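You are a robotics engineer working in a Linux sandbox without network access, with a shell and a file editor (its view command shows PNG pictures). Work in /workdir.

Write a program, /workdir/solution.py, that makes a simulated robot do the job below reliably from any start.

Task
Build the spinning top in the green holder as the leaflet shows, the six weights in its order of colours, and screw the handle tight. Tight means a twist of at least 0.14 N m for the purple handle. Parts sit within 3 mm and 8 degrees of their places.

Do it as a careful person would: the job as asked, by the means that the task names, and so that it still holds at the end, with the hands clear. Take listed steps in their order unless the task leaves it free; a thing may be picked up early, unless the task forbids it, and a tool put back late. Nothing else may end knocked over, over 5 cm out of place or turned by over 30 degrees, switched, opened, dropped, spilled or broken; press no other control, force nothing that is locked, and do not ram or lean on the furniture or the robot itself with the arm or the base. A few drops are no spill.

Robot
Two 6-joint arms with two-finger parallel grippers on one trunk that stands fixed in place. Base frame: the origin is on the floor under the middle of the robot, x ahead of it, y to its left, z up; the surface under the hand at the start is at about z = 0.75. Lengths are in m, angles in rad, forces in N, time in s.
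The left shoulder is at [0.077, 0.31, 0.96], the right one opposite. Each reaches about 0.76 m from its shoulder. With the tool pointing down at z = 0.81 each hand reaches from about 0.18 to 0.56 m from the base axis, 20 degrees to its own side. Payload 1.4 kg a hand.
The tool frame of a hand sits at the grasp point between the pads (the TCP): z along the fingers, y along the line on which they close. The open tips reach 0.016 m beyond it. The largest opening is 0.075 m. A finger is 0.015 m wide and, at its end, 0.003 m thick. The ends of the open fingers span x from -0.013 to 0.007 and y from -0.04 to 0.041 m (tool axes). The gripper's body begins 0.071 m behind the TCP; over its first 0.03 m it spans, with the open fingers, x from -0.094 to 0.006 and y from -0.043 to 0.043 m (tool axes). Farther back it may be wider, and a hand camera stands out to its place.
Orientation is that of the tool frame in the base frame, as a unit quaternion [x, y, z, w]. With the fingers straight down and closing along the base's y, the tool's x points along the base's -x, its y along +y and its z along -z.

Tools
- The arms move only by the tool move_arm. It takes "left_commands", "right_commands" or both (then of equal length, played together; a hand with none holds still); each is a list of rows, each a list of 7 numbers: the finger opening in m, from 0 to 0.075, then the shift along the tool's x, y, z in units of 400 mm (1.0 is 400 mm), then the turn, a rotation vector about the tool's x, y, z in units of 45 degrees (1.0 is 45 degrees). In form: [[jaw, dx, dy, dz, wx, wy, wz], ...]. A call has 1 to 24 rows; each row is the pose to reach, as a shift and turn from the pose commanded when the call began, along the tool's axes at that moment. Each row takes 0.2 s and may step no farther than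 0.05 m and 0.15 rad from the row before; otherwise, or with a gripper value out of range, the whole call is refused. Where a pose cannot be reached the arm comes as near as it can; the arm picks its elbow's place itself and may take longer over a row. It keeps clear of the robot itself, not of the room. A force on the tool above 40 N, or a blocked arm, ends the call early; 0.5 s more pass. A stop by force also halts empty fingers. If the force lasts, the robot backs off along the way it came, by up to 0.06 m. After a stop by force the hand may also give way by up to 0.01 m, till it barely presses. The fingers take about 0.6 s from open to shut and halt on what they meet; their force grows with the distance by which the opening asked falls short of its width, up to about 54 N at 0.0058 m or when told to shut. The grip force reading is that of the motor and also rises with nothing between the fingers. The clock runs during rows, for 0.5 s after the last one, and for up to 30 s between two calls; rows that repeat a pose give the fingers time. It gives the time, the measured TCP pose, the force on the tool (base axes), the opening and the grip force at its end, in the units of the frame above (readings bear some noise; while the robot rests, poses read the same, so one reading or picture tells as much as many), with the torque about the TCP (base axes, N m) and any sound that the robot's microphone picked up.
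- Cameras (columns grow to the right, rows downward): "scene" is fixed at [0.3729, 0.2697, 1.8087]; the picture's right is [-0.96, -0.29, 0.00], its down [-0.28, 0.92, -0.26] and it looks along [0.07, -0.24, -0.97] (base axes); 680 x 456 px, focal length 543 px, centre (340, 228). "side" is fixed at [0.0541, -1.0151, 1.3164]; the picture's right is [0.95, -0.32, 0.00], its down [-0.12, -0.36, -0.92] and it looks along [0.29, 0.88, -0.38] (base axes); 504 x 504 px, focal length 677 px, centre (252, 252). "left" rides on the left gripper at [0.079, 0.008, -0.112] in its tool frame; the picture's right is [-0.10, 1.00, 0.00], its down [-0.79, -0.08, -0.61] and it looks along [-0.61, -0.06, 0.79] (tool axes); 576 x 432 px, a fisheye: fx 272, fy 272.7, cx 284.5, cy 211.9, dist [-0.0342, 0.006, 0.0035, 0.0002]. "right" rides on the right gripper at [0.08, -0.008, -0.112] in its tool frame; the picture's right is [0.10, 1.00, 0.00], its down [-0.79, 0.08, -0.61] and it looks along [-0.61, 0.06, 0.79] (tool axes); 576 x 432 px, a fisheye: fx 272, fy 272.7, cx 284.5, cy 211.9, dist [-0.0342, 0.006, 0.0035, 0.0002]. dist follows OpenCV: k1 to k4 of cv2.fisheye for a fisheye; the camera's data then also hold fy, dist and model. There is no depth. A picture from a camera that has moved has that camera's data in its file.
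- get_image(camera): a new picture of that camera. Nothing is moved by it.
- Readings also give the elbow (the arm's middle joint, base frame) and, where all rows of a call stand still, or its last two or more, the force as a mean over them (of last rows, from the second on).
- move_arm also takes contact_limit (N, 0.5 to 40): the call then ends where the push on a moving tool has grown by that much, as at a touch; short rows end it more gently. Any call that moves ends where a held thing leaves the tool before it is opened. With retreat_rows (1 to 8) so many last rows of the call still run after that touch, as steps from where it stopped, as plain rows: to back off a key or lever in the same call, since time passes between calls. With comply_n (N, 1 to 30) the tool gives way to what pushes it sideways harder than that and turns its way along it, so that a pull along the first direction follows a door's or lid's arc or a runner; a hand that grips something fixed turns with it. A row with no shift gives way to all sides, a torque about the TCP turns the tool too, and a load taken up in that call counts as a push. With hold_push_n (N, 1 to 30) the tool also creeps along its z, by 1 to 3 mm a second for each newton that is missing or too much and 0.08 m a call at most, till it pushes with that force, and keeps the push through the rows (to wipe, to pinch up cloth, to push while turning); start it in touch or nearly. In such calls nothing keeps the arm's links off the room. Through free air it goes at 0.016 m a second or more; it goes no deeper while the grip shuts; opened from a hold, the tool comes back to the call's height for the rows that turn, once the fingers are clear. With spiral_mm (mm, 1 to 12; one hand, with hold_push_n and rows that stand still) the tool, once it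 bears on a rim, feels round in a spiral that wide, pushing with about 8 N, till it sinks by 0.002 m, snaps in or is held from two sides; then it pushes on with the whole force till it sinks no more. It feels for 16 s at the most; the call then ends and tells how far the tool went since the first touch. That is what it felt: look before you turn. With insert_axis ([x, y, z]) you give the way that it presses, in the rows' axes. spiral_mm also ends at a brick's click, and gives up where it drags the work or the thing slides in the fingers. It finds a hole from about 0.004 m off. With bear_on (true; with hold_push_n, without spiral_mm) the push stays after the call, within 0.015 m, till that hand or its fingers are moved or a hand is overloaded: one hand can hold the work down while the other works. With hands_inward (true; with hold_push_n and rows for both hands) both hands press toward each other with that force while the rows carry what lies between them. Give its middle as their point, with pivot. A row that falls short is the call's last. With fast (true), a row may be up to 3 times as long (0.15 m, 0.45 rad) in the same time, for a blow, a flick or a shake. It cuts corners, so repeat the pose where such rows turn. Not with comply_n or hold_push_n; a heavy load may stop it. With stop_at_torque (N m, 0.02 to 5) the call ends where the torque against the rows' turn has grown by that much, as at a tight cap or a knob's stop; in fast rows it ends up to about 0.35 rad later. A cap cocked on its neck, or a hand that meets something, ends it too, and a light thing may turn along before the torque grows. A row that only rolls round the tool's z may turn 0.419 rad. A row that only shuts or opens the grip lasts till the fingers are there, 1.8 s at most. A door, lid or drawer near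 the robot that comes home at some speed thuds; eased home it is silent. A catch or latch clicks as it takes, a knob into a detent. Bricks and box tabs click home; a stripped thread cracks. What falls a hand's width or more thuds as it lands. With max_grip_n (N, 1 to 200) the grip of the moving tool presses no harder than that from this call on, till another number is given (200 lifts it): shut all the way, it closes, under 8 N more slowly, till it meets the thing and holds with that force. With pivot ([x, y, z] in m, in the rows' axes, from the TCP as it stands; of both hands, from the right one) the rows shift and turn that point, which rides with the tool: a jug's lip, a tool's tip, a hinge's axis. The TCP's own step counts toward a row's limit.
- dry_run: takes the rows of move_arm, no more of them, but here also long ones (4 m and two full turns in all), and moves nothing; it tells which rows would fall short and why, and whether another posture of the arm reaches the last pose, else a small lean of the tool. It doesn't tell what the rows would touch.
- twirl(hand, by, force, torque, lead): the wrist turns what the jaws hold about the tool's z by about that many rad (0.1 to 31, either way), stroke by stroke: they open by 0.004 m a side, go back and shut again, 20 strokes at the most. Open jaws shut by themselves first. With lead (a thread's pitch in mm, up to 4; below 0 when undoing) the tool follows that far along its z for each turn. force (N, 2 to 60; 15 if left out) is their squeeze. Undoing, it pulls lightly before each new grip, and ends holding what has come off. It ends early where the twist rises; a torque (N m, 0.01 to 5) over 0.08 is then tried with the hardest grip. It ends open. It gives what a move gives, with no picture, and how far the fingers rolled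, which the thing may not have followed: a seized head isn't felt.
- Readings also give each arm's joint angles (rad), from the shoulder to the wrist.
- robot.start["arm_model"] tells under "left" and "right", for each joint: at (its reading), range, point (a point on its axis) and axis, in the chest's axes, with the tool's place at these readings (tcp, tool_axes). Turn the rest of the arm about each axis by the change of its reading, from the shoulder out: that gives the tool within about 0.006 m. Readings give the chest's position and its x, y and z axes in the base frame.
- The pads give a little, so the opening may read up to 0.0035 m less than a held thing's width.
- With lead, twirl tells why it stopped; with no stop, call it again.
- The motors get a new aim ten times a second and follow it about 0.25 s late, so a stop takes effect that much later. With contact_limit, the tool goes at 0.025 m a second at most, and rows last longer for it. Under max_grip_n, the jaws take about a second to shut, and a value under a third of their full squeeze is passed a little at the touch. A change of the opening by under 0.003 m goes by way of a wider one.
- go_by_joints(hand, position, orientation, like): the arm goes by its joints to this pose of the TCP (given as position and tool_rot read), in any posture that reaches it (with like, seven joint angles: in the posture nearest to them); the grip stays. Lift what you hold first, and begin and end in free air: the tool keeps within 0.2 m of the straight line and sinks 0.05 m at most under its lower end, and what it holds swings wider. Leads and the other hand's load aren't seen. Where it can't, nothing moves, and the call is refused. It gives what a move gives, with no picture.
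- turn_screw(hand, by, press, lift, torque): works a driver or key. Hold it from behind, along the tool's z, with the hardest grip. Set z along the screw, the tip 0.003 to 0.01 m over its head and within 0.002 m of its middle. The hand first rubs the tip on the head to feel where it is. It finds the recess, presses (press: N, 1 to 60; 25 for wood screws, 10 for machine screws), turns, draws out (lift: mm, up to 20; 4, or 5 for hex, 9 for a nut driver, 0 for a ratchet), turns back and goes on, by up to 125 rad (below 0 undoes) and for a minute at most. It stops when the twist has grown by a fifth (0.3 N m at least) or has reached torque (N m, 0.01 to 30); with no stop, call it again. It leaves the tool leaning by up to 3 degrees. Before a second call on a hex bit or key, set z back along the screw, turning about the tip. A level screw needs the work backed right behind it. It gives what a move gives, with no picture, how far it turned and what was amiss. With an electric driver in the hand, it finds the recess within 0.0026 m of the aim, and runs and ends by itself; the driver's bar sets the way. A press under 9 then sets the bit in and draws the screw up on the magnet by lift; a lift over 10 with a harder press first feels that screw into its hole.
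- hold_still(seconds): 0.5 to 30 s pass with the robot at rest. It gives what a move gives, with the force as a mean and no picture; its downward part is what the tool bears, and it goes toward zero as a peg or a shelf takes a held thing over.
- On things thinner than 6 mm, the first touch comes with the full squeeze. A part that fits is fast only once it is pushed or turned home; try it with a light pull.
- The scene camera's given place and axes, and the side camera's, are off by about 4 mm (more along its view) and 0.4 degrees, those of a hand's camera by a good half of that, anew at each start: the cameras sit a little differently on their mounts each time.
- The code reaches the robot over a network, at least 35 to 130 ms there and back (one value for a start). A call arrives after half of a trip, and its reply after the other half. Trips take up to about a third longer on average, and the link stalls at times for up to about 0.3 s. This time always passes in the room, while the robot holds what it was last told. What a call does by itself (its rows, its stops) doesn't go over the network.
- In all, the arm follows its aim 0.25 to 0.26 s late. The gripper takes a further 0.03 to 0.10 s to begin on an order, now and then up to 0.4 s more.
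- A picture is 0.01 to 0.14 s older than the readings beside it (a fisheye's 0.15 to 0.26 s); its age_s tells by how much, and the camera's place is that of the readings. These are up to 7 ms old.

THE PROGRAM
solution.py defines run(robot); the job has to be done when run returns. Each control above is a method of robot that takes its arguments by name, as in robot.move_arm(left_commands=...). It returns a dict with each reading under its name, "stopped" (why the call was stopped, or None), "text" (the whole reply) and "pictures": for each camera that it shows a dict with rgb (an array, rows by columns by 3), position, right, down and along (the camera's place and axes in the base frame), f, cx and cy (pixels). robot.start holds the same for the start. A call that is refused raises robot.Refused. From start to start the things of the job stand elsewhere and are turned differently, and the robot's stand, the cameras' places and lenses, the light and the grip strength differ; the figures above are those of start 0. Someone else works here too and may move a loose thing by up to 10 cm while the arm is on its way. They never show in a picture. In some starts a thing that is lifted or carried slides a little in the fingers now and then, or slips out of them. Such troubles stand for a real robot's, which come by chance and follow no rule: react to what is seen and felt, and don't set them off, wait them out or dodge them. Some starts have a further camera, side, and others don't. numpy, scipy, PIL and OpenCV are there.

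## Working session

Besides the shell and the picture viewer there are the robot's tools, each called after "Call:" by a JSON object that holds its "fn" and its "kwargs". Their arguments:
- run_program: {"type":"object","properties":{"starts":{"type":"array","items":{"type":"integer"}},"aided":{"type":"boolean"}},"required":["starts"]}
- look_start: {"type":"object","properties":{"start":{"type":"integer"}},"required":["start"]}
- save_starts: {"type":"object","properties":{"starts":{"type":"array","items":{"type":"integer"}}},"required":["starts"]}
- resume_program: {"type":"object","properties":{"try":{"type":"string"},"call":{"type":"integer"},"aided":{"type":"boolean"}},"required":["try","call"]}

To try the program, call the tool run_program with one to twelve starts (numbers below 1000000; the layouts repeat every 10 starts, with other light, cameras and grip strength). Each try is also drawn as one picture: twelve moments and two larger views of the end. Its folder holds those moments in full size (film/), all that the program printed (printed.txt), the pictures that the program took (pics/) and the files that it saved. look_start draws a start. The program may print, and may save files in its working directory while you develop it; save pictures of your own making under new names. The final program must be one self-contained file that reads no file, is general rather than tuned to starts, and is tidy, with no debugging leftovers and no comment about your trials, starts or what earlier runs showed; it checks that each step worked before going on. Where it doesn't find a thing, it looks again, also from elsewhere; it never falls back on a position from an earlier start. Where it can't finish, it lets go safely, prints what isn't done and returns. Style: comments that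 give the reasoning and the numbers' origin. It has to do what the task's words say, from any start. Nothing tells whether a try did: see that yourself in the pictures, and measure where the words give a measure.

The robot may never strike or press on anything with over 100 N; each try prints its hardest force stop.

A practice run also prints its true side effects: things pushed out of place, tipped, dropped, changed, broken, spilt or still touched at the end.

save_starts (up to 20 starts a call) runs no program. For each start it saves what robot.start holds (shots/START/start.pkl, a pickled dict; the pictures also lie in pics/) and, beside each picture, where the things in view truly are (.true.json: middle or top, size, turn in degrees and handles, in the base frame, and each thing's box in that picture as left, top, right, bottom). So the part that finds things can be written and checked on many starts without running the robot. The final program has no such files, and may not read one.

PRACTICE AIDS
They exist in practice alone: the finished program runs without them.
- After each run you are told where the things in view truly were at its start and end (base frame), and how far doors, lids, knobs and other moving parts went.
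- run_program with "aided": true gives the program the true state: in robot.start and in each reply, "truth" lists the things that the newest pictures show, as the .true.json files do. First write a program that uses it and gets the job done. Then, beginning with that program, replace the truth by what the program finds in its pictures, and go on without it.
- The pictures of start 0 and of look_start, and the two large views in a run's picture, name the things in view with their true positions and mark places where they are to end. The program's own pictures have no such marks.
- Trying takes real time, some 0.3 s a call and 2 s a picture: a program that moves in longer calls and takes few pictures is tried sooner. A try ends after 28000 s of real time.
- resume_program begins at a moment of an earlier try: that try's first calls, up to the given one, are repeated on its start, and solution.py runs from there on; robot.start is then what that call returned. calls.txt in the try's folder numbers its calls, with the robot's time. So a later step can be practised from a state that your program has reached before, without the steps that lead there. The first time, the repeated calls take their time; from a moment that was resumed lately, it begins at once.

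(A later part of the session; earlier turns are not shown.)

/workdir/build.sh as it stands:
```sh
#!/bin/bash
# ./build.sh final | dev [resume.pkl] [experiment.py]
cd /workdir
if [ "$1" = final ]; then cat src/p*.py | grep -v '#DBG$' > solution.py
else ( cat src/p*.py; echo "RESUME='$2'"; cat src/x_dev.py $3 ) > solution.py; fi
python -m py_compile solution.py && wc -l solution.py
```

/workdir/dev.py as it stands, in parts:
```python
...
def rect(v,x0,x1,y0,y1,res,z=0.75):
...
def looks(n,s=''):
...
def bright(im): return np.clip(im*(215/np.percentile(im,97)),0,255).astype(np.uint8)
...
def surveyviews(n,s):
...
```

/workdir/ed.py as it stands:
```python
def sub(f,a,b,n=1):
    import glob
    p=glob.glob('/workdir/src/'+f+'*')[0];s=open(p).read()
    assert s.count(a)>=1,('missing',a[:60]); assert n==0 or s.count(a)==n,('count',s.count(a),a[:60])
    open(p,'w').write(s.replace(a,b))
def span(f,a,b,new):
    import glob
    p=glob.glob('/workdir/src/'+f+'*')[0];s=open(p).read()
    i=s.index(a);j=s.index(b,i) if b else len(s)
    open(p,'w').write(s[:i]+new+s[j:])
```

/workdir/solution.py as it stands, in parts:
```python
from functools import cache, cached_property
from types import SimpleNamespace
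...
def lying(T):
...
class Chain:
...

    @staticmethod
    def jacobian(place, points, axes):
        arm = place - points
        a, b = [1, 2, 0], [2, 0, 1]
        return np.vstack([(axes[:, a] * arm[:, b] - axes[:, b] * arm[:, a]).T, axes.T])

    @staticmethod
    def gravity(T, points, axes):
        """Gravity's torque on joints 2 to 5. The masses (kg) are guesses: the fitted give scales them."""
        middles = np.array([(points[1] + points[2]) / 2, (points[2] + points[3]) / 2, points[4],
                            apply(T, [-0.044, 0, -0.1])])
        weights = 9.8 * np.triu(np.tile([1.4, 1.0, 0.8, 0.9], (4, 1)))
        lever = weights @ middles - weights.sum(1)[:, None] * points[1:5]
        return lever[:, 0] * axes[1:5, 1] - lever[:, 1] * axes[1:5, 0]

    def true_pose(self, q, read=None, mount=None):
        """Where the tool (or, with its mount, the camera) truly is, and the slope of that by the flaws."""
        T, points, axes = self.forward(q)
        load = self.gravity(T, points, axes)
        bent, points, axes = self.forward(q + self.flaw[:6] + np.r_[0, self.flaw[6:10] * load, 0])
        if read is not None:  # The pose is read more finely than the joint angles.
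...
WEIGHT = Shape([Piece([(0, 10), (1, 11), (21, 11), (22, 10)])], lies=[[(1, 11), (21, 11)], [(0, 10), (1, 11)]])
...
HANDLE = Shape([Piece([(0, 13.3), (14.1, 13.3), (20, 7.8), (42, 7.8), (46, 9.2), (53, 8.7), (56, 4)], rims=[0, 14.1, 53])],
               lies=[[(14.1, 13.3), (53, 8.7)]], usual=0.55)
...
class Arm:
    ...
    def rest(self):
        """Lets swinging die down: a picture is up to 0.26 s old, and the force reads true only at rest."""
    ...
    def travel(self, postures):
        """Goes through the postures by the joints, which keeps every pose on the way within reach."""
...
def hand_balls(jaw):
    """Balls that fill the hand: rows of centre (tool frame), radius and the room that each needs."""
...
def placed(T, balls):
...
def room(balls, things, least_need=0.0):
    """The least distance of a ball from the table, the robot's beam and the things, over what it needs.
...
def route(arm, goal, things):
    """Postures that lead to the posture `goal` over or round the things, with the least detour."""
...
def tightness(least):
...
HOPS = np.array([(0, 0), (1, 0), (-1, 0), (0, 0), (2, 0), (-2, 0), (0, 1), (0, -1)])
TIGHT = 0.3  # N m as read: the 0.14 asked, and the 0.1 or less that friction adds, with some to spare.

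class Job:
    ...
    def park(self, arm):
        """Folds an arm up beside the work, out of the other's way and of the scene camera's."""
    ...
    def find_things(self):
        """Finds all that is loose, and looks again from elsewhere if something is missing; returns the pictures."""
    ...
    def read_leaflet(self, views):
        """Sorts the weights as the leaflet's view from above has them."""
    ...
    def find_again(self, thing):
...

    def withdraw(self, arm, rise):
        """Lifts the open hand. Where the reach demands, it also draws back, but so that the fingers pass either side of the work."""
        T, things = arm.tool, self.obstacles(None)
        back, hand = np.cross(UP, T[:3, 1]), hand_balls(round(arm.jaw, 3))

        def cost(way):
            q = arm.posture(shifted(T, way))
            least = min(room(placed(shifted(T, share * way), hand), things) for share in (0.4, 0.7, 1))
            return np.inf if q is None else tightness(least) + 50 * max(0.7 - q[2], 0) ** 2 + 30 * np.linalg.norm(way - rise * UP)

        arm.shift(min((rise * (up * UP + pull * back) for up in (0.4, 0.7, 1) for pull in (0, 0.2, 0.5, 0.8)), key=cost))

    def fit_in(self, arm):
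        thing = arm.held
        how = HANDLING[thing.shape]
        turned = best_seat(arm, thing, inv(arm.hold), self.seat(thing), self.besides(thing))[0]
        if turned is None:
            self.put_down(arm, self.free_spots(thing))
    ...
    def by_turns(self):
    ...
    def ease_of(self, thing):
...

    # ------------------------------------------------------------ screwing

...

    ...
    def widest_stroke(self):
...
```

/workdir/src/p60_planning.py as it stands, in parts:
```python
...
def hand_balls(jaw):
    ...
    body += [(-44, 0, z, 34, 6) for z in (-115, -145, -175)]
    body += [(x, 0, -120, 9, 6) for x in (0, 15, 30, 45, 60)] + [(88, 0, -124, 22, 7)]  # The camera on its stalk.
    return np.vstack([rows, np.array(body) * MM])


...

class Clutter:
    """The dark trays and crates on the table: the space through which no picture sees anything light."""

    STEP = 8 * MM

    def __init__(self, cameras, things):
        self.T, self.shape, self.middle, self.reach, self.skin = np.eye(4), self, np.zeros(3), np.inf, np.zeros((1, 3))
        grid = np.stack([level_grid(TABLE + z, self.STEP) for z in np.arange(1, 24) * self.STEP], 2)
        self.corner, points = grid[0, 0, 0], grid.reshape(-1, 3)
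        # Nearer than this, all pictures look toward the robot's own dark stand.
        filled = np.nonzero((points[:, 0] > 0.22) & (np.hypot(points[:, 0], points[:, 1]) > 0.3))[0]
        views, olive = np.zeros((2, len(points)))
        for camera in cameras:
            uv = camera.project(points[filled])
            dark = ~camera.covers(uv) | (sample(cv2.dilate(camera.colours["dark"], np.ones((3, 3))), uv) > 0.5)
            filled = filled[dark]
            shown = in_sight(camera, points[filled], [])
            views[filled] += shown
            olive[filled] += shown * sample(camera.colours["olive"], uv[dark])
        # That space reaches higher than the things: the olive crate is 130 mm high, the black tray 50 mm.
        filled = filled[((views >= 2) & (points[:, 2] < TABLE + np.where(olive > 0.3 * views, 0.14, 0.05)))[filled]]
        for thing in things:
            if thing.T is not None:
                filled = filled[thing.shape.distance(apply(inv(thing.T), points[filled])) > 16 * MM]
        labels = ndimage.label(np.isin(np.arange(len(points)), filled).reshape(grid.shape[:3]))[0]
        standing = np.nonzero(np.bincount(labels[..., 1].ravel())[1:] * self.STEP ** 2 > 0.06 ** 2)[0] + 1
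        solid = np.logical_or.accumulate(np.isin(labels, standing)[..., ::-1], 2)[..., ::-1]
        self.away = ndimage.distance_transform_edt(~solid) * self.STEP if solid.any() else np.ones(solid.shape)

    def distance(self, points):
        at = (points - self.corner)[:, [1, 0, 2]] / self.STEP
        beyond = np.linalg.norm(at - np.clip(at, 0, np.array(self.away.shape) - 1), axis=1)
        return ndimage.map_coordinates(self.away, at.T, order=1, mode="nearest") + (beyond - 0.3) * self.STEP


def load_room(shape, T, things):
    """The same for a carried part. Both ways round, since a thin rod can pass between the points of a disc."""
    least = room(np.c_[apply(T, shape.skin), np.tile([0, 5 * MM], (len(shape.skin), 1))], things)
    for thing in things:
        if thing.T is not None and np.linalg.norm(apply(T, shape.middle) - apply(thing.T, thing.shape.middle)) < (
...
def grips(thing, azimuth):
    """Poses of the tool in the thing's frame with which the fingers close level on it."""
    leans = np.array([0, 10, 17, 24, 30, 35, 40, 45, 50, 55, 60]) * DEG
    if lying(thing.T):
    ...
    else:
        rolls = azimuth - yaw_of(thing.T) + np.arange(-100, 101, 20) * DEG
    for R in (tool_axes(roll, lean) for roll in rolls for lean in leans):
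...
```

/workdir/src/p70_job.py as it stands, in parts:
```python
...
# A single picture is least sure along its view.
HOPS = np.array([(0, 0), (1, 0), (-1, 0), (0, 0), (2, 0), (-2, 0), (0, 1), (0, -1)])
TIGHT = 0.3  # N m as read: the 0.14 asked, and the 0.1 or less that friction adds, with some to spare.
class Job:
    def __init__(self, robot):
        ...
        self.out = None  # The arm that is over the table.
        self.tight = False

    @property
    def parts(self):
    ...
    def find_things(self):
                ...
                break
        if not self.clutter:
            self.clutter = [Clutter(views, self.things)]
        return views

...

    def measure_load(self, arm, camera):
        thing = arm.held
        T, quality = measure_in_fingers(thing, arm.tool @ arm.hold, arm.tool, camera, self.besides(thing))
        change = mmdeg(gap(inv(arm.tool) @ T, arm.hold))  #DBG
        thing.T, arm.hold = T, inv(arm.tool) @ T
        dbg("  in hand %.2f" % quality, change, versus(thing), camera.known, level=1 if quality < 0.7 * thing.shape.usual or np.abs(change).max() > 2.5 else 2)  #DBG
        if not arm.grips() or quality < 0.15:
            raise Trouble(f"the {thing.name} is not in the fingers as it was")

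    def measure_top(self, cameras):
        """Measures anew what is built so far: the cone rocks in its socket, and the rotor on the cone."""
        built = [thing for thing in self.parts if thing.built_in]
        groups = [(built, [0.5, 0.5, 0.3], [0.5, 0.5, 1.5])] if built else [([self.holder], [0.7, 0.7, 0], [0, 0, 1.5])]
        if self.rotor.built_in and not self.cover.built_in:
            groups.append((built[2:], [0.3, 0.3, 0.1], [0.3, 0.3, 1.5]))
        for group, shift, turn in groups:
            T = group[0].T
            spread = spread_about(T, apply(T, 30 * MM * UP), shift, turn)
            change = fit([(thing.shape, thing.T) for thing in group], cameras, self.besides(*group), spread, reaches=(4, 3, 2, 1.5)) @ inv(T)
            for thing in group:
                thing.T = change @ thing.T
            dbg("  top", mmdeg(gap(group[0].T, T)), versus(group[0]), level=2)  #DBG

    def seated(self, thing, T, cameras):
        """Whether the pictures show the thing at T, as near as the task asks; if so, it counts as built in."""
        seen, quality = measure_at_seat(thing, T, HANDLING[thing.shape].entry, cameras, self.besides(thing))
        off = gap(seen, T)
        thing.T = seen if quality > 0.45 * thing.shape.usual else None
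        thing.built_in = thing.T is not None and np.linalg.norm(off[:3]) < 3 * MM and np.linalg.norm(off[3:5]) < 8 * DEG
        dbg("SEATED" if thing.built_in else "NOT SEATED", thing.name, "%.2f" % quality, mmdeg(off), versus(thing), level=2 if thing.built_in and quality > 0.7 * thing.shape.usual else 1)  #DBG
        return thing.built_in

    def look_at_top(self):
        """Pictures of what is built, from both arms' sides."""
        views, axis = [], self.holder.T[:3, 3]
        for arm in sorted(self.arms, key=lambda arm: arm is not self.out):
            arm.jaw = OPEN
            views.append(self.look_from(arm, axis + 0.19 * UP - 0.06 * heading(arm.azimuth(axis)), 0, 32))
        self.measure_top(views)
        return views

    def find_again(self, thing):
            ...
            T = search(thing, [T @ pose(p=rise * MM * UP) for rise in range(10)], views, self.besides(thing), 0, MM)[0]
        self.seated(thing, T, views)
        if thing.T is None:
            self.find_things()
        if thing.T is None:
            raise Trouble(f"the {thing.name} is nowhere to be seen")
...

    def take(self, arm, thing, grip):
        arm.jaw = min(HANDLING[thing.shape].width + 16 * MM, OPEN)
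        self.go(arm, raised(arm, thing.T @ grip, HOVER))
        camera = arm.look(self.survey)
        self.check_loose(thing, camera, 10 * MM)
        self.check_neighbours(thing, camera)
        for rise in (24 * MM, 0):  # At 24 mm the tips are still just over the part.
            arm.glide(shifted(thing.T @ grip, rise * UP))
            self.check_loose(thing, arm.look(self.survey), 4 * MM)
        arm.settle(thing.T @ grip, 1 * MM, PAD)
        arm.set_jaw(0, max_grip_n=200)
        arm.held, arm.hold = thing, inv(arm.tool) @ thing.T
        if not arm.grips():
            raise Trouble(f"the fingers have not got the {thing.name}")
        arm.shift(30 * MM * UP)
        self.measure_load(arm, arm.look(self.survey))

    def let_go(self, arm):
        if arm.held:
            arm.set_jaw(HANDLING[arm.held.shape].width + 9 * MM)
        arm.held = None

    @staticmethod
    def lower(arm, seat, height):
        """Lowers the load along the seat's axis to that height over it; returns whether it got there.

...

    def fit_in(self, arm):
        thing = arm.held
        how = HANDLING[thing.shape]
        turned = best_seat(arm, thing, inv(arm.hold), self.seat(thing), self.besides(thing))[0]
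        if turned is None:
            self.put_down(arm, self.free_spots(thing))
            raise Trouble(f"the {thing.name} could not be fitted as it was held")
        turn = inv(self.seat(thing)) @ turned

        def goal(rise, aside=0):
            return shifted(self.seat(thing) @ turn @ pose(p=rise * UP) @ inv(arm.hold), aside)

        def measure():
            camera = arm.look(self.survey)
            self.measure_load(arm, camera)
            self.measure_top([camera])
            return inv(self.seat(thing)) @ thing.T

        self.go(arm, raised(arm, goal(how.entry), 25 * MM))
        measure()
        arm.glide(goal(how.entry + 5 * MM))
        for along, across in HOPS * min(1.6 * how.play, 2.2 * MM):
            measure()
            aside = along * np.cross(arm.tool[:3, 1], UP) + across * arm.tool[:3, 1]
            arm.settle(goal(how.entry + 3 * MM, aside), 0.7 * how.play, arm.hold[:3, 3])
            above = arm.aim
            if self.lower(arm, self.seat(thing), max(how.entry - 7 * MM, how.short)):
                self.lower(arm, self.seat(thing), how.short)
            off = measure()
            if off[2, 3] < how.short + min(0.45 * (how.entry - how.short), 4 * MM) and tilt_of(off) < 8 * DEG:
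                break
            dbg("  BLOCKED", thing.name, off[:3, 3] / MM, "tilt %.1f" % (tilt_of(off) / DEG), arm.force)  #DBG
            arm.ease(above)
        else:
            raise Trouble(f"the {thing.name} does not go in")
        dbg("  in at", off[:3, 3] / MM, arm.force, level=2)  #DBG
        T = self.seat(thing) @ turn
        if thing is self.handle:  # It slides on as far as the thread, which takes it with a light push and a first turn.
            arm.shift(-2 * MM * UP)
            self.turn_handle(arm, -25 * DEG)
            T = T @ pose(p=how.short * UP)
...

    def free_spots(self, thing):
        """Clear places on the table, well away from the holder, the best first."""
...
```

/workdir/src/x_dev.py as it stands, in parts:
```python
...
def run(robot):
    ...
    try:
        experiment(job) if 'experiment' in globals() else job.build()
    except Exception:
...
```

```bash
cd /workdir && python - <<'E'
from ed import *
span('p60','class Clutter:','def load_room(','''class Clutter:
    """The dark trays and crates on the table: where no picture sees anything light through the lowest 40 mm."""

    STEP = 3 * MM

    def __init__(self, cameras, things):
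        self.T, self.shape, self.middle, self.reach, self.skin = np.eye(4), self, np.zeros(3), np.inf, np.zeros((1, 3))
        grid = level_grid(TABLE, self.STEP)
        self.corner, self.blocks = grid[0, 0], []
        # Nearer than this, all pictures look toward the robot's own dark stand.
        dark = (grid[..., 0] > 0.22) & (np.hypot(grid[..., 0], grid[..., 1]) > 0.3)
        views, olive = np.zeros((2,) + dark.shape)
        for camera in cameras:
            for z in (4 * MM, 20 * MM, 40 * MM):
                uv = camera.project(grid[dark] + z * UP)
                dark[dark] = ~camera.covers(uv) | (sample(camera.colours["dark"], uv) > 0.5)
            shown = in_sight(camera, grid[dark], [])
            views[dark] += shown
            olive[dark] += shown * sample(camera.colours["olive"], camera.project(grid[dark]))
        for thing in things:
            if thing.T is not None:
                dark[dark] = thing.shape.distance(apply(inv(thing.T), grid[dark] + 5 * MM * UP)) > 10 * MM
        solid = cv2.morphologyEx((dark & (views >= 2)).astype(np.uint8), cv2.MORPH_CLOSE, np.ones((7, 7)))
        for contour in cv2.findContours(solid, cv2.RETR_EXTERNAL, cv2.CHAIN_APPROX_SIMPLE)[0]:
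            if cv2.contourArea(contour) * self.STEP ** 2 > 0.06 ** 2:
                foot = cv2.fillConvexPoly(np.zeros_like(solid), cv2.convexHull(contour), 1) > 0
                height = 0.13 if olive[foot].sum() > 0.3 * views[foot].sum() else 0.05  # The olive crate, or the black tray.
                self.blocks.append((ndimage.distance_transform_edt(~foot) - ndimage.distance_transform_edt(foot), height))

    def distance(self, points):
        at, least = (points - self.corner)[:, [1, 0]] / self.STEP, np.ones(len(points))
        for away, height in self.blocks:
            beyond = np.linalg.norm(at - np.clip(at, 0, np.array(away.shape) - 1), axis=1)
            across = (ndimage.map_coordinates(away, at.T, order=1, mode="nearest") + beyond - 0.5) * self.STEP
            least = np.minimum(least, np.maximum(across, points[:, 2] - TABLE - height))
        return least


''')
sub('p60','''    body += [(x, 0, -120, 9, 6) for x in (0, 15, 30, 45, 60)] + [(88, 0, -124, 22, 7)]  # The camera on its stalk.
''','''    body += [(x, 0, -120, 9, 6) for x in (0, 15, 30, 45, 60)]  # The camera's stalk, and its cube.
    body += [(88 + x, y, z - 124, 4, 3) for x, z in ((12.6, -1.6), (-12.6, 1.6), (1.6, 12.6), (-1.6, -12.6)) for y in (-17, 0, 17)]
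''')
E
cat > d_clut.py <<'E'
from dev import *
ims=[]
for s in sys.argv[1:]:
    job,V=surveyviews(19,s);K,L=looks(19,s)
    tr=[t for k in list(K.values())[:12] for t in k.truth]
    w=[t for t in job.weights];d=np.median([min((t.centre-x['centre'] for x in tr if x['name']==t.name),key=np.linalg.norm) for t in w],0)
    c=Clutter(V,job.things)
    im=bright(rect(V[-1],.12,.84,-.46,.5,.003)).copy()
    for a,h in c.blocks:
        m=cv2.resize((a<0).T[::-1,::-1].astype(np.uint8),im.shape[1::-1],interpolation=cv2.INTER_NEAREST);im[(m>0)&(cv2.erode(m,None)==0)]=(255,0,0) if h<.1 else (255,255,0)
    ims.append(im)
    T=upright([.7,-.285,.75]) if int(s)%10 not in (1,3,8,9) else upright([.838,.011,.75],45*DEG)
    if abs(c.distance(T[None,:3,3])[0])<0: pass
    T[:2,3]+=d[:2]
    print(s,[h for a,h in c.blocks],'near',(c.distance(apply(T,[(-.145,y,.02) for y in (.15,.1,.05,0,-.05)]))/MM).round(),'left',(c.distance(apply(T,[(x,.17,.02) for x in (-.125,-.08,-.04,0)]))/MM).round())
save('a',grid(ims,5))
E
python d_clut.py 20 21 22 23 24 25 26 27 28 29 2>&1 | tail -12 | cut -c1-200
```

```text
20 [0.13, 0.05] near [  1. -21. -18. -15. -12.] left [18. 18. 18. 18.]
21 [0.13, 0.05] near [252. 214. 176. 138. 100.] left [239. 203. 172. 140.]
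22 [0.13, 0.05] near [66. 36. 33. 34. 39.] left [73. 66. 65. 62.]
23 [0.13, 0.05] near [ -4. -21. -21. -21. -21.] left [16. 16. 14. 12.]
24 [0.13, 0.05, 0.05, 0.05, 0.05] near [ 18. -23. -17.  18.  68.] left [41. 51. 65. 50.]
25 [0.13, 0.05] near [ -2. -21. -11.  18.  50.] left [20. 17. 17. 17.]
26 [0.13, 0.05] near [189. 225. 260. 295. 331.] left [161. 129. 101.  73.]
27 [0.13, 0.05] near [ -4. -18. -12.   2.  44.] left [19. 16. 16. 16.]
28 [0.13, 0.05] near [ -9. -21. -21. -21. -20.] left [13. 11.  8.  8.]
29 [0.13, 0.05] near [ 46.  -7. -22. -22. -24.] left [66. 64. 64. 64.]
```

View /workdir/v/a.png

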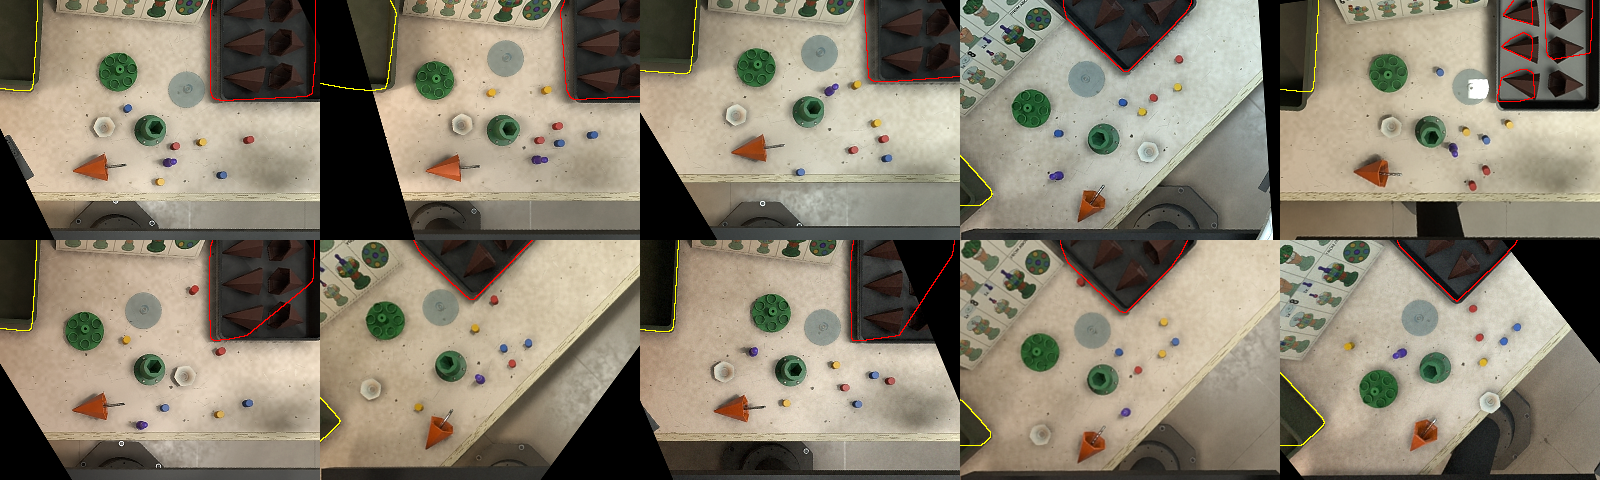

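```bash
cd /workdir && python - <<'E'
from ed import *
sub('p60','''        for camera in cameras:
            for z in (4 * MM, 20 * MM, 40 * MM):
                uv = camera.project(grid[dark] + z * UP)
                dark[dark] = ~camera.covers(uv) | (sample(camera.colours["dark"], uv) > 0.5)
''','''        for camera in cameras:
            # Small light patches are gloss, not table.
            _, patches, stats, _ = cv2.connectedComponentsWithStats((camera.colours["dark"] == 0).astype(np.uint8), connectivity=4)
            light = np.float32((stats[patches, 4] > 0.2 * stats[1:, 4].max(initial=0)) & (patches > 0))
            for z in (4 * MM, 20 * MM, 40 * MM):
                uv = camera.project(grid[dark] + z * UP)
                dark[dark] = ~camera.covers(uv) | (sample(light, uv) < 0.5)
''')
sub('p60','''        self.corner, self.blocks = grid[0, 0], []
''','''        self.corner, self.blocks = grid[0, 0], []
        self.inset = 0.0  # Their shadows make them seem up to 15 mm wider than they are.
''')
sub('p60','''+ beyond - 0.5) * self.STEP
''','''+ beyond - 0.5) * self.STEP + self.inset
''')
sub('p60','''    leans = np.array([0, 10, 17, 24, 30, 35, 40, 45, 50, 55, 60]) * DEG''','''    leans = np.array([0, 10, 17, 24, 30, 35, 40, 44, 48, 51, 53, 55, 60]) * DEG''')
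sub('p60','np.arange(-100, 101, 20) * DEG','np.r_[-100:-20:20, -24:25:8, 40:101:20] * DEG')
E
sed -i 's/(-.145,y,.02) for y in (.15,/(-.17,y,.02) for y in (.12,/; s/(x,.17,.02)/(x,.145,.02)/' d_clut.py; python d_clut.py 20 23 24 25 27 28 2>&1 | tail -12 | cut -c1-200
cat > d1.py <<'E'
from dev import *
for s,i in ((25,2),(28,5),(22,-1),(24,-1),(27,-1)):
    job,V=surveyviews(19,s);job.clutter=[Clutter(V,job.things)]
    th=job.weights[i] if i>=0 else job.cover
    for t in job.parts[:job.parts.index(th)]: t.T=job.seat(t);t.built_in=True
    o=[]
    for inset in (0,5,10,15):
        job.clutter[0].inset=inset*MM;t0=time.time()
        arm,g,cost=plan(job.arms,th,job.seat(th),job.obstacles(None))
        o.append('-' if arm is None else '%s c%.1f l%.0f tw%.0f e%.2f %.0fs'%(arm.side[0],cost,np.arccos(-g[2,2])/DEG,twist_of(arm,th.T@g)/DEG,arm.posture(th.T@g)[2],time.time()-t0))
    print(s,o)
E
python d1.py 2>&1 | cut -c1-300 | head -24
```

```text
20 [0.13, 0.05] near [ 7.  7. 10. 12. 13.] left [-10. -10. -10. -10.]
23 [0.13, 0.05] near [6. 7. 6. 6. 6.] left [-10. -11. -13. -15.]
24 [0.13, 0.05] near [ 5.  5.  5.  8. 11.] left [-11. -11. -11. -11.]
25 [0.13, 0.05] near [ 4.  4.  7. 30. 62.] left [ -8. -11. -11. -11.]
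27 [0.13, 0.05] near [ 4.  4.  4.  7. 11.] left [ -9. -10. -12. -12.]
28 [0.13, 0.05] near [7. 7. 7. 7. 7.] left [-15. -17. -19. -19.]
25 ['r c7.4 l55 tw-24 e0.67 1s', 'r c6.3 l55 tw-16 e0.80 1s', 'r c4.4 l55 tw-16 e0.80 1s', 'r c4.2 l55 tw-16 e0.80 1s']
28 ['l c2.8 l51 tw-24 e0.92 0s', 'l c2.2 l48 tw-16 e0.89 0s', 'l c2.1 l48 tw0 e0.96 0s', 'l c2.1 l48 tw0 e0.96 0s']
22 ['r c3.8 l53 tw8 e0.80 1s', 'r c3.8 l53 tw8 e0.80 1s', 'r c3.8 l53 tw8 e0.80 1s', 'r c3.8 l53 tw8 e0.80 1s']
24 ['r c0.7 l30 tw-24 e1.07 0s', 'r c0.6 l30 tw-16 e1.11 0s', 'r c0.5 l30 tw-0 e1.14 0s', 'r c0.5 l30 tw-0 e1.14 0s']
27 ['r c0.3 l24 tw-0 e0.93 0s', 'r c0.3 l24 tw-0 e0.93 0s', 'r c0.3 l24 tw-0 e0.93 0s', 'r c0.3 l24 tw-0 e0.93 0s']
```

```bash
cd /workdir && cat > e1.py <<'E'
from ed import *
sub('p70','HOPS = np.array([(0, 0), (1, 0), (-1, 0), (0, 0), (2, 0), (-2, 0), (0, 1), (0, -1)])','HOPS = np.array([(0, 0), (0, 0), (1, 0), (-1, 0), (0, 1), (0, -1), (2, 0), (-2, 0)])')
sub('p70','''        if not self.clutter:
            self.clutter = [Clutter(views, self.things)]
''','''        if not self.clutter:
            self.clutter, self.survey.pinned = [Clutter(views, self.things)], True
''')
span('p70','    def measure_load(','    def look_at_top(','''    def measure_load(self, arm, camera):
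        thing = arm.held
        T, quality = measure_in_fingers(thing, arm.tool @ arm.hold, arm.tool, camera, self.besides(thing))
        change = mmdeg(gap(inv(arm.tool) @ T, arm.hold))  #DBG
        thing.T = T  #DBG
        dbg("  in hand %.2f" % quality, change, versus(thing), camera.known, level=1 if quality < 0.7 * thing.shape.usual or np.abs(change).max() > 3 else 2)  #DBG
        if not arm.grips() or quality < 0.5 * thing.shape.usual:
            raise Trouble(f"the {thing.name} is not in the fingers as it was")
        thing.T, arm.hold = T, inv(arm.tool) @ T

    def measure_top(self, cameras):
        """Measures anew what is built so far: the cone rocks by 2 degrees in its socket, and the rotor on the cone."""
        built = [thing for thing in self.parts if thing.built_in]
        on_rotor = [thing for thing in built if thing not in (self.cone, self.ring)] if self.rotor.built_in else []

        def move(group, change):
            for thing in group:
                thing.T = change @ thing.T

        def refit(group, shift, turn):
            T = group[0].T
            spread = spread_about(T, apply(T, 30 * MM * UP), shift, turn)
            move(group, fit([(thing.shape, thing.T) for thing in group], cameras, self.besides(*group), spread, reaches=(4, 3, 2, 1.5)) @ inv(T))
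            dbg("  top", mmdeg(gap(group[0].T, T)), versus(group[0]), level=2)  #DBG

        if not self.cone.built_in:
            return refit([self.holder], [0.7, 0.7, 0], [0, 0, 1.5])
        widest = self.rotor if on_rotor else self.cone
        (_, as_it_was), (T, rocked) = (search(widest, [widest.T], cameras, self.besides(widest), span, 0.5 * MM) for span in (1 * MM, 6 * MM))
        if rocked > max(1.25 * as_it_was, LIKELY):  # What is seen of it lies some 70 mm above the socket.
            socket = apply(self.cone.T, 30 * MM * UP)
            dbg("  rocked %.2f %.2f" % (as_it_was, rocked), (T - widest.T)[:2, 3] / MM)  #DBG
            move(built, pose(rotv(np.cross(UP, (T - widest.T)[:3, 3]) / (70 * MM)), socket) @ pose(p=-socket))
        refit(built, [0.5, 0.5, 0.3], [1, 1, 1.5])
        if on_rotor:
            refit(on_rotor, [0.3, 0.3, 0.1], [0.5, 0.5, 1.5])
            refit([self.cone, self.ring], 0.1, [0.2, 0.2, 1])

    def seated(self, thing, T, cameras):
        """Whether the pictures show the thing at T, as near as the task asks; if so, it counts as built in."""
        seen, quality = measure_at_seat(thing, T, HANDLING[thing.shape].entry, cameras, self.besides(thing))
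        off = gap(seen, T) * [1, 1, 1, 1, 1, thing.shape.six_fold]
        thing.T = seen if quality > 0.45 * thing.shape.usual else None
        thing.built_in = thing.T is not None and np.linalg.norm(off[:3]) < 3 * MM and np.linalg.norm(off[3:]) < 8 * DEG
        dbg("SEATED" if thing.built_in else "NOT SEATED", thing.name, "%.2f" % quality, mmdeg(off), versus(thing), level=2 if thing.built_in and quality > 0.7 * thing.shape.usual else 1)  #DBG
        return thing.built_in

''')
span('p70','    def take(','    def let_go(','''    def take(self, arm, thing, grip):
        how = HANDLING[thing.shape]
        arm.jaw = min(how.width + 16 * MM, OPEN)
        self.go(arm, raised(arm, thing.T @ grip, HOVER))
        camera = arm.look(self.survey)
        self.check_loose(thing, camera, 10 * MM)
        self.check_neighbours(thing, camera)
        for rise in (NEAR, 0):
            arm.glide(shifted(thing.T @ grip, rise * UP))
            self.check_loose(thing, arm.look(self.survey), 4 * MM)
        arm.settle(thing.T @ grip, 1 * MM, PAD)
        arm.set_jaw(0, max_grip_n=200)
        arm.held, arm.hold = thing, inv(arm.tool) @ thing.T
        self.taken_from, self.tries = thing.T, 0
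        if not arm.grips():
            raise Trouble(f"the fingers have not got the {thing.name}")
        arm.shift(max(28 * MM, self.depth(arm) + 5 * MM) * UP)
        self.measure_load(arm, arm.look(self.survey))

    def depth(self, arm):
        """How far the load is on its rod or in its socket."""
        off = (inv(self.seat(arm.held)) @ arm.tool @ arm.hold)[:3, 3]
        return HANDLING[arm.held.shape].entry - off[2] if np.hypot(*off[:2]) < 10 * MM else 0.0

''')
sub('p70','''        self.tight = False

''','''        self.taken_from, self.tries = None, 0  # Where its load lay, and how often it has been offered to its seat.
        self.tight = False

''')
span('p70','    def fit_in(','    def free_spots(','''    def fit_in(self, arm):
        thing, planned = arm.held, arm.hold
        how = HANDLING[thing.shape]
        turned = best_seat(arm, thing, inv(arm.hold), self.seat(thing), self.besides(thing))[0]
        self.tries += 1
        if turned is None or self.tries > 3:
            self.put_down(arm, self.free_spots(thing, self.taken_from))
            raise Trouble(f"the {thing.name} could not be fitted as it was held")
        turn = inv(self.seat(thing)) @ turned

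        def goal(rise, aside=0):
            return shifted(self.seat(thing) @ turn @ pose(p=rise * UP) @ inv(arm.hold), aside)

        def measure():
            camera = arm.look(self.survey)
            self.measure_load(arm, camera)
            self.measure_top([camera])
            if np.linalg.norm(gap(arm.hold, planned)[3:]) > 8 * DEG:
                raise Trouble(f"the {thing.name} has swung in the fingers")

        self.go(arm, raised(arm, goal(how.entry), 25 * MM))
        measure()
        arm.glide(goal(how.entry + 5 * MM))
        for along, across in HOPS * min(1.5 * how.play, 2.2 * MM):
            measure()
            aside = along * np.cross(arm.tool[:3, 1], UP) + across * arm.tool[:3, 1]
            arm.settle(goal(how.entry + 3 * MM, aside), 0.7 * how.play, arm.hold[:3, 3])
            above = arm.aim
            if self.lower(arm, self.seat(thing), max(how.entry - 8 * MM, how.short)):
                self.lower(arm, self.seat(thing), how.short)
            arm.look(self.survey)  # An arm that bears on something bends more than it reads.
            height = how.entry - self.depth(arm)
            if height < how.short + min(0.4 * (how.entry - how.short), 4 * MM):
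                break
            dbg("  BLOCKED", thing.name, (inv(self.seat(thing)) @ arm.tool @ arm.hold)[:3, 3] / MM, arm.force)  #DBG
            arm.ease(shifted(above, 2 * MM * UP))
        else:
            raise Trouble(f"the {thing.name} does not go in")
        dbg("  in at", (inv(self.seat(thing)) @ arm.tool @ arm.hold)[:3, 3] / MM, arm.force, level=2)  #DBG
        if thing is self.handle:  # It slides on as far as the thread, which takes it with a light push and a first turn.
            arm.shift(-2 * MM * UP)
            if strain(arm, turned_about(arm.tool, thing.centre, -40 * DEG), how.width, self.besides(thing)) < 20:
                self.turn_handle(arm, -40 * DEG)
            turn = turn @ pose(p=how.short * UP)
        self.let_go(arm)
        thing.T = self.seat(thing) @ turn
        self.withdraw(arm, min(how.entry + 25 * MM, 70 * MM))
        camera = arm.look(self.survey)
        thing.built_in = True
        self.measure_top([camera])
        if not self.seated(thing, self.seat(thing) @ turn, [camera]):
            thing.T = None
            raise Trouble(f"the {thing.name} is not seen in its place")

''')
E
python e1.py; grep -n "def \|^class" src/p70_job.py | cut -c1-80 | tail -22
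```

```text
259:        def cost(way):
266:    def fit_in(self, arm):
276:        def goal(rise, aside=0):
279:        def measure():
320:    def free_spots(self, thing):
336:    def put_down(self, arm, spots):
353:    def by_turns(self):
356:    def ease_of(self, thing):
362:    def set_aside(self, thing):
375:    def make_room(self, thing):
381:    def add(self, thing):
401:    def turn_handle(self, arm, angle, step=0.13, **options):
407:    def handle_grip(self, arm, twist, lean):
411:    def widest_stroke(self):
420:    def twist_on(self, arm):
425:    def measure_handle(self, camera):
438:    def screw(self):
464:    def tighten(self, arm, turn_left):
479:    def back_off(self):
495:    def persist(self, step, *arguments):
507:    def build(self):
524:def run(robot):
```

```bash
cd /workdir && cat > e1.py <<'E'
from ed import *
span('p70','    def withdraw(','    def fit_in(','''    def withdraw(self, arm, rise):
        """Lifts the hand. Where the reach demands, it also draws back, but so that the fingers pass either side of the work."""
        T, things = arm.tool, self.obstacles(arm.held)
        back, hand = np.cross(UP, T[:3, 1]), hand_balls(round(arm.width, 3))

        def cost(way):
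            q = arm.posture(shifted(T, way))
            least = min(room(placed(shifted(T, share * way), hand), things) for share in (0.4, 0.7, 1))
            return np.inf if q is None else tightness(least) + 50 * max(0.8 - q[2], 0) ** 2 + 30 * np.linalg.norm(way - rise * UP)

        way = min((rise * (up * UP + pull * back) for up in (0.4, 0.7, 1) for pull in (0, 0.2, 0.5, 0.8)), key=cost)
        if cost(way) < np.inf:
            arm.shift(way)
        else:
            arm.travel(route(arm, raised(arm, T, rise), things))

''')
span('p70','    def free_spots(','    def by_turns(','''    def free_spots(self, thing, like):
        """Poses on clear table, well away from the holder, the best first: standing, or lying as in `like`."""
        spots = level_grid(TABLE, 15 * MM).reshape(-1, 3)
        # Between specks that were seen often there is surely table.
        hull = cv2.convexHull(self.survey.places[self.survey.sightings > 2, :2].astype(np.float32))
        free = np.array([cv2.pointPolygonTest(hull, (x, y), True) + 15 * MM for x, y, _ in spots])
        for other in self.obstacles(thing):
            if other.T is not None:
                free = np.minimum(free, other.distance(spots) if other in self.clutter else
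                                  np.linalg.norm((spots - apply(other.T, other.shape.middle))[:, :2], axis=1) - other.shape.reach)
        free = np.minimum(free, np.linalg.norm(spots - self.holder.T[:3, 3], axis=1) - 0.11) - min(thing.shape.reach, 60 * MM)
        reach = np.min([np.abs(np.linalg.norm((spots - arm.chain.point[0])[:, :2], axis=1) - 0.4) for arm in self.arms], 0)
        cost = np.linalg.norm(spots - like[:3, 3], axis=1) + reach - 3 * np.minimum(free, 45 * MM)
        rests = [rest for rest in thing.shape.rests if not lying(rest)]
        if lying(like):
            rests += [upright([0, 0, 0], turn * DEG) @ shifted(like, -apply(like, thing.shape.middle) * [1, 1, 0] - TABLE * UP)
                      for turn in (0, 40, -40, 80, -80, 120, -120)]
        return [shifted(rest, spots[i]) for i in [i for i in np.argsort(cost) if free[i] > 20 * MM][:60:6] for rest in rests]

    def put_down(self, arm, spots):
        thing = arm.held
        for spot in spots:
            spot = best_seat(arm, thing, inv(arm.hold), spot, self.obstacles(thing), 30)[0]
            if spot is not None:
                break
        else:
            raise Trouble(f"there is no place to put the {thing.name} down")
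        self.go(arm, raised(arm, spot @ inv(arm.hold), 40 * MM))
        arm.look(self.survey)
        arm.glide(shifted(spot @ inv(arm.hold), 25 * MM * UP))
        if not self.lower(arm, spot, -1 * MM, UP):
            arm.shift(4 * MM * UP)
        self.let_go(arm)
        thing.T = spot
        self.withdraw(arm, HOVER)
        self.check_loose(thing, arm.look(self.survey), 10 * MM)

''')
span('p70','    @staticmethod\n    def lower(','    def withdraw(','''    @staticmethod
    def lower(arm, seat, height, axis):
        """Lowers the load along the axis to that height over the seat; returns whether it got there.

        The arm gives by 0.7 mm for each newton, so 4 mm of lag means that the part bears on something.
        """
        def over():
            return (arm.tool @ arm.hold - seat)[:3, 3] @ axis - height

        level = over()
        while level > 0:
            step = min(level, 14 * MM)
            arm.shift(-step * axis, 6 * MM)
            level -= step
            dbg("   lower lag %.1f" % ((over() - level) / MM), arm.force, level=2)  #DBG
            if over() - level > 4 * MM:
                return False
        return True

''')
sub('p70','''            above = arm.aim
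            if self.lower(arm, self.seat(thing), max(how.entry - 8 * MM, how.short)):
                self.lower(arm, self.seat(thing), how.short)
''','''            above, seat = arm.aim, self.seat(thing)
            if self.lower(arm, seat, max(how.entry - 8 * MM, how.short), seat[:3, 2]) and how.entry - how.short > 9 * MM:
                self.lower(arm, seat, how.short, seat[:3, 2])
''')
span('p70','    def set_aside(','    # ------------------------------------------------------------ screwing','''    def choose(self, thing, seat):
        """The arm and grip for bringing a thing to a seat, or twice None. It goes nearer the trays if that helps much."""
        ends, best, least = [thing.T], (thing.T, None, None), 60
        if thing.shape is WEIGHT and lying(thing.T):  # Either end may become its foot.
            ends.append(thing.T @ pose(rotv([np.pi, 0, 0]), 2 * WEIGHT.middle))
        for inset, T in ((inset, T) for inset in (0, 5, 10, 15) for T in ends):
            self.clutter[0].inset, thing.T = inset * MM, T
            arm, grip, cost = plan(self.by_turns(), thing, seat, self.obstacles(None), least - inset / 4)
            if arm:
                best, least = (T, arm, grip), cost + inset / 4
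                dbg(" plan", thing.name, arm.side, "inset %d cost %.1f lean %.0f twist %.0f" % (inset, cost, np.arccos(-grip[2, 2]) / DEG, twist_of(arm, thing.T @ grip) / DEG), level=1 if cost > 5 else 2)  #DBG
        self.clutter[0].inset, thing.T = 0.0, best[0]
        return best[1:]

    def set_aside(self, thing):
        """Moves a part to where the hand can get at it well, even once the top has grown."""
        now = thing.T
        for spot in self.free_spots(thing, now):
            thing.T = spot
            good = self.ease_of(thing) < 6
            thing.T = now
            arm, grip = self.choose(thing, spot) if good else (None, None)
            if arm:
                dbg("ASIDE", thing.name, now[:2, 3] / MM, spot[:2, 3] / MM)  #DBG
                self.take(arm, thing, grip)
                return self.put_down(arm, [spot])

    def make_room(self, thing):
        if self.out and self.out.held:
            return self.put_down(self.out, self.free_spots(thing, self.taken_from))
        if thing.T is None:
            self.find_things()
        if thing.T is not None and np.linalg.norm((thing.centre - self.holder.centre)[:2]) < 0.16 and self.ease_of(thing) >= 8:
            self.set_aside(thing)

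    def add(self, thing):
        if not (self.out and self.out.held):
            if thing.T is None:
                self.find_again(thing)
            if thing.built_in:
                return
            arm, grip = self.choose(thing, self.seat(thing))
            if arm is None:
                self.set_aside(thing)
                arm, grip = self.choose(thing, self.seat(thing))
            if arm is None:
                thing.T = None
                raise Trouble(f"no hand can take the {thing.name} to its place")
            self.take(arm, thing, grip)
        self.fit_in(self.out)

    def check_weights(self):
        """A second look, from two sides, before the cover shuts them in."""
        views = self.look_at_top()
        for weight in [weight for weight in self.weights if not self.seated(weight, self.seat(weight), views)]:
            weight.T = None

''')
span('p70','    def screw(','    def tighten(','''    def screw(self):
        self.add(self.handle)
        arm, lean, half = self.widest_stroke()
        wide = arm.jaw = HANDLING[HANDLE].width + 14 * MM
        self.go(arm, raised(arm, self.handle_grip(arm, 0, lean), 65 * MM))
        self.measure_handle(arm.look(self.survey))
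        arm.glide(self.handle_grip(arm, 0, lean))
        for _ in range(int(9 * np.pi / half)):  # The thread has some six turns.
            self.turn_handle(arm, half - twist_of(arm, arm.tool))
            space = self.measure_handle(arm.look(self.survey))
            arm.settle(self.handle_grip(arm, half, lean), 0.9 * MM, PAD)
            # At 25 N the fingers slip round the handle before they can do the thread any harm.
            arm.set_jaw(0, max_grip_n=25)
            start = twist_of(arm, arm.tool)
            stopped = self.turn_handle(arm, -2 * half, **({"stop_at_torque": 0.2} if space < HOME else {}))
            twist = self.twist_on(arm)
            dbg("  stroke gap %.1f twist %.2f" % (space / MM, twist), arm.force, bool(stopped), handle_truth(), level=1 if space < 1.2 * MM else 2)  #DBG
            left = 2 * half + 5 * DEG - (start - twist_of(arm, arm.tool))
            tight = space < HOME and (stopped or twist > 0.14) and self.tighten(arm, left)
            arm.set_jaw(wide)
            if tight:
                break
        else:
            raise Trouble("the handle does not get tight")
        arm.glide(self.handle_grip(arm, twist_of(arm, arm.tool), lean))
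        self.turn_handle(arm, -twist_of(arm, arm.tool))
        self.withdraw(arm, 65 * MM)
        if self.measure_handle(arm.look(self.survey)) > HOME:
            raise Trouble("the handle is not down on the cover")
        self.tight = True

''')
sub('p70','''TIGHT = 0.3 ''','''HOME = 3 * MM  # With no more of a gap under it, the handle is in its place.
TIGHT = 0.3 ''')
span('p70','    def back_off(',None,'''    def back_off(self):
        """After trouble: frees the hand of what it no longer holds well or could pull the top over with, and lifts it."""
        arm = self.out
        if arm is None:
            return
        arm.rest()
        if arm.held and (not arm.grips() or self.depth(arm) > 3 * MM):
            arm.held.T = None
            self.let_go(arm)
        elif not arm.held and arm.jaw == 0:
            arm.set_jaw(arm.width + 14 * MM)
        if arm.tool[2, 3] < TABLE + 0.22:
            self.withdraw(arm, max(TABLE + 0.1 - arm.tool[2, 3], 30 * MM))

    def persist(self, step, *arguments):
        """Tries a step again after trouble, eight times in all."""
        for attempt in range(8):
            try:
                if attempt:
                    self.back_off()
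                return step(*arguments)
            except Trouble as trouble:
                dbg("TROUBLE", trouble)  #DBG
                last = trouble
        raise last

    def look_over(self):
        self.park(self.arms[1])
        self.read_leaflet(self.find_things())
        if self.holder.T is None:
            raise Trouble("the green holder is nowhere to be seen")

    def build(self):
        if self.holder.T is None:  #DBG
          self.persist(self.look_over)  #DBG
          checkpoint(self, "surveyed")  #DBG
        #FIN self.persist(self.look_over)
        for thing in self.parts[1:]:
            if self.cone.built_in: break  #DBG
            self.persist(self.make_room, thing)
        for thing in [self.cone, self.ring, self.rotor, *self.weights]:
            if not thing.built_in: checkpoint(self, thing.name)  #DBG
            self.persist(self.add, thing)
        if not self.cover.built_in: self.persist(self.check_weights)  #DBG
        #FIN self.persist(self.check_weights)
        for thing in [*self.weights, self.cover, self.handle]:
            if not thing.built_in: checkpoint(self, thing.name)  #DBG
            self.persist(self.add, thing)
        checkpoint(self, "screw")  #DBG
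        self.persist(self.screw)

    def stand_back(self):
        """Lays down what is still in a hand, and takes the hand away from the work."""
        if self.out and self.out.held:
            self.put_down(self.out, self.free_spots(self.out.held, self.taken_from) + [self.taken_from])
        if self.out:
            self.park(self.out)


def run(robot):
    job = Job(robot)
    try:
        job.build()
    except Trouble as trouble:
        undone = [f"the {thing.name} is not fitted" for thing in job.parts if not thing.built_in]
        print(f"Stopped, because {trouble}. Not done:", "; ".join(undone + ["the handle is not screwed tight"]))
        with suppress(Trouble):
            job.back_off()
    try:
        job.persist(job.stand_back)
    except Trouble as trouble:
        print(f"The hand is not clear of the work, because {trouble}.")
''')
sub('p10','from functools','from contextlib import suppress\nfrom functools')
E
python e1.py; sed -i "s/grep -v '#DBG\$' > solution.py/grep -v '#DBG\$' | sed 's\/#FIN \/\/' > solution.py/" build.sh; cat build.sh | sed -n 4p
python - <<'E'
s=open('/workdir/src/x_dev.py').read()
s=s.replace("experiment(job) if 'experiment' in globals() else job.build()","experiment(job) if 'experiment' in globals() else (job.build(), job.persist(job.stand_back))")
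open('/workdir/src/x_dev.py','w').write(s)
E
./build.sh final && python -m pyflakes solution.py 2>&1 | head -3; ./build.sh dev
```

```text
if [ "$1" = final ]; then cat src/p*.py | grep -v '#DBG$' | sed 's/#FIN //' > solution.py
1908 solution.py
python3.13: No module named pyflakes
2007 solution.py
```

```bash
cd /workdir && python - <<'E'
from ed import *
sub('p70','''        thing.T = self.seat(thing) @ turn
        self.withdraw(arm, min(how.entry + 25 * MM, 70 * MM))
        camera = arm.look(self.survey)
        thing.built_in = True
''','''        thing.T = None
        self.withdraw(arm, min(how.entry + 25 * MM, 70 * MM))
        camera = arm.look(self.survey)
        thing.T, thing.built_in = self.seat(thing) @ turn, True  # If it is there, it has rocked along with the rest.
''')
sub('p70','''        self.seated(thing, T, views)
        if thing.T is None:
            self.find_things()
''','''        if not self.seated(thing, T, views) and thing.T is not None and thing is self.handle:
            thing.T, thing.built_in = T, True  # The thread may have it, and lifting it would lift the whole top.
        if thing.T is None:
            self.find_things()
''')
E
./build.sh dev
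```

```text
2008 solution.py
```

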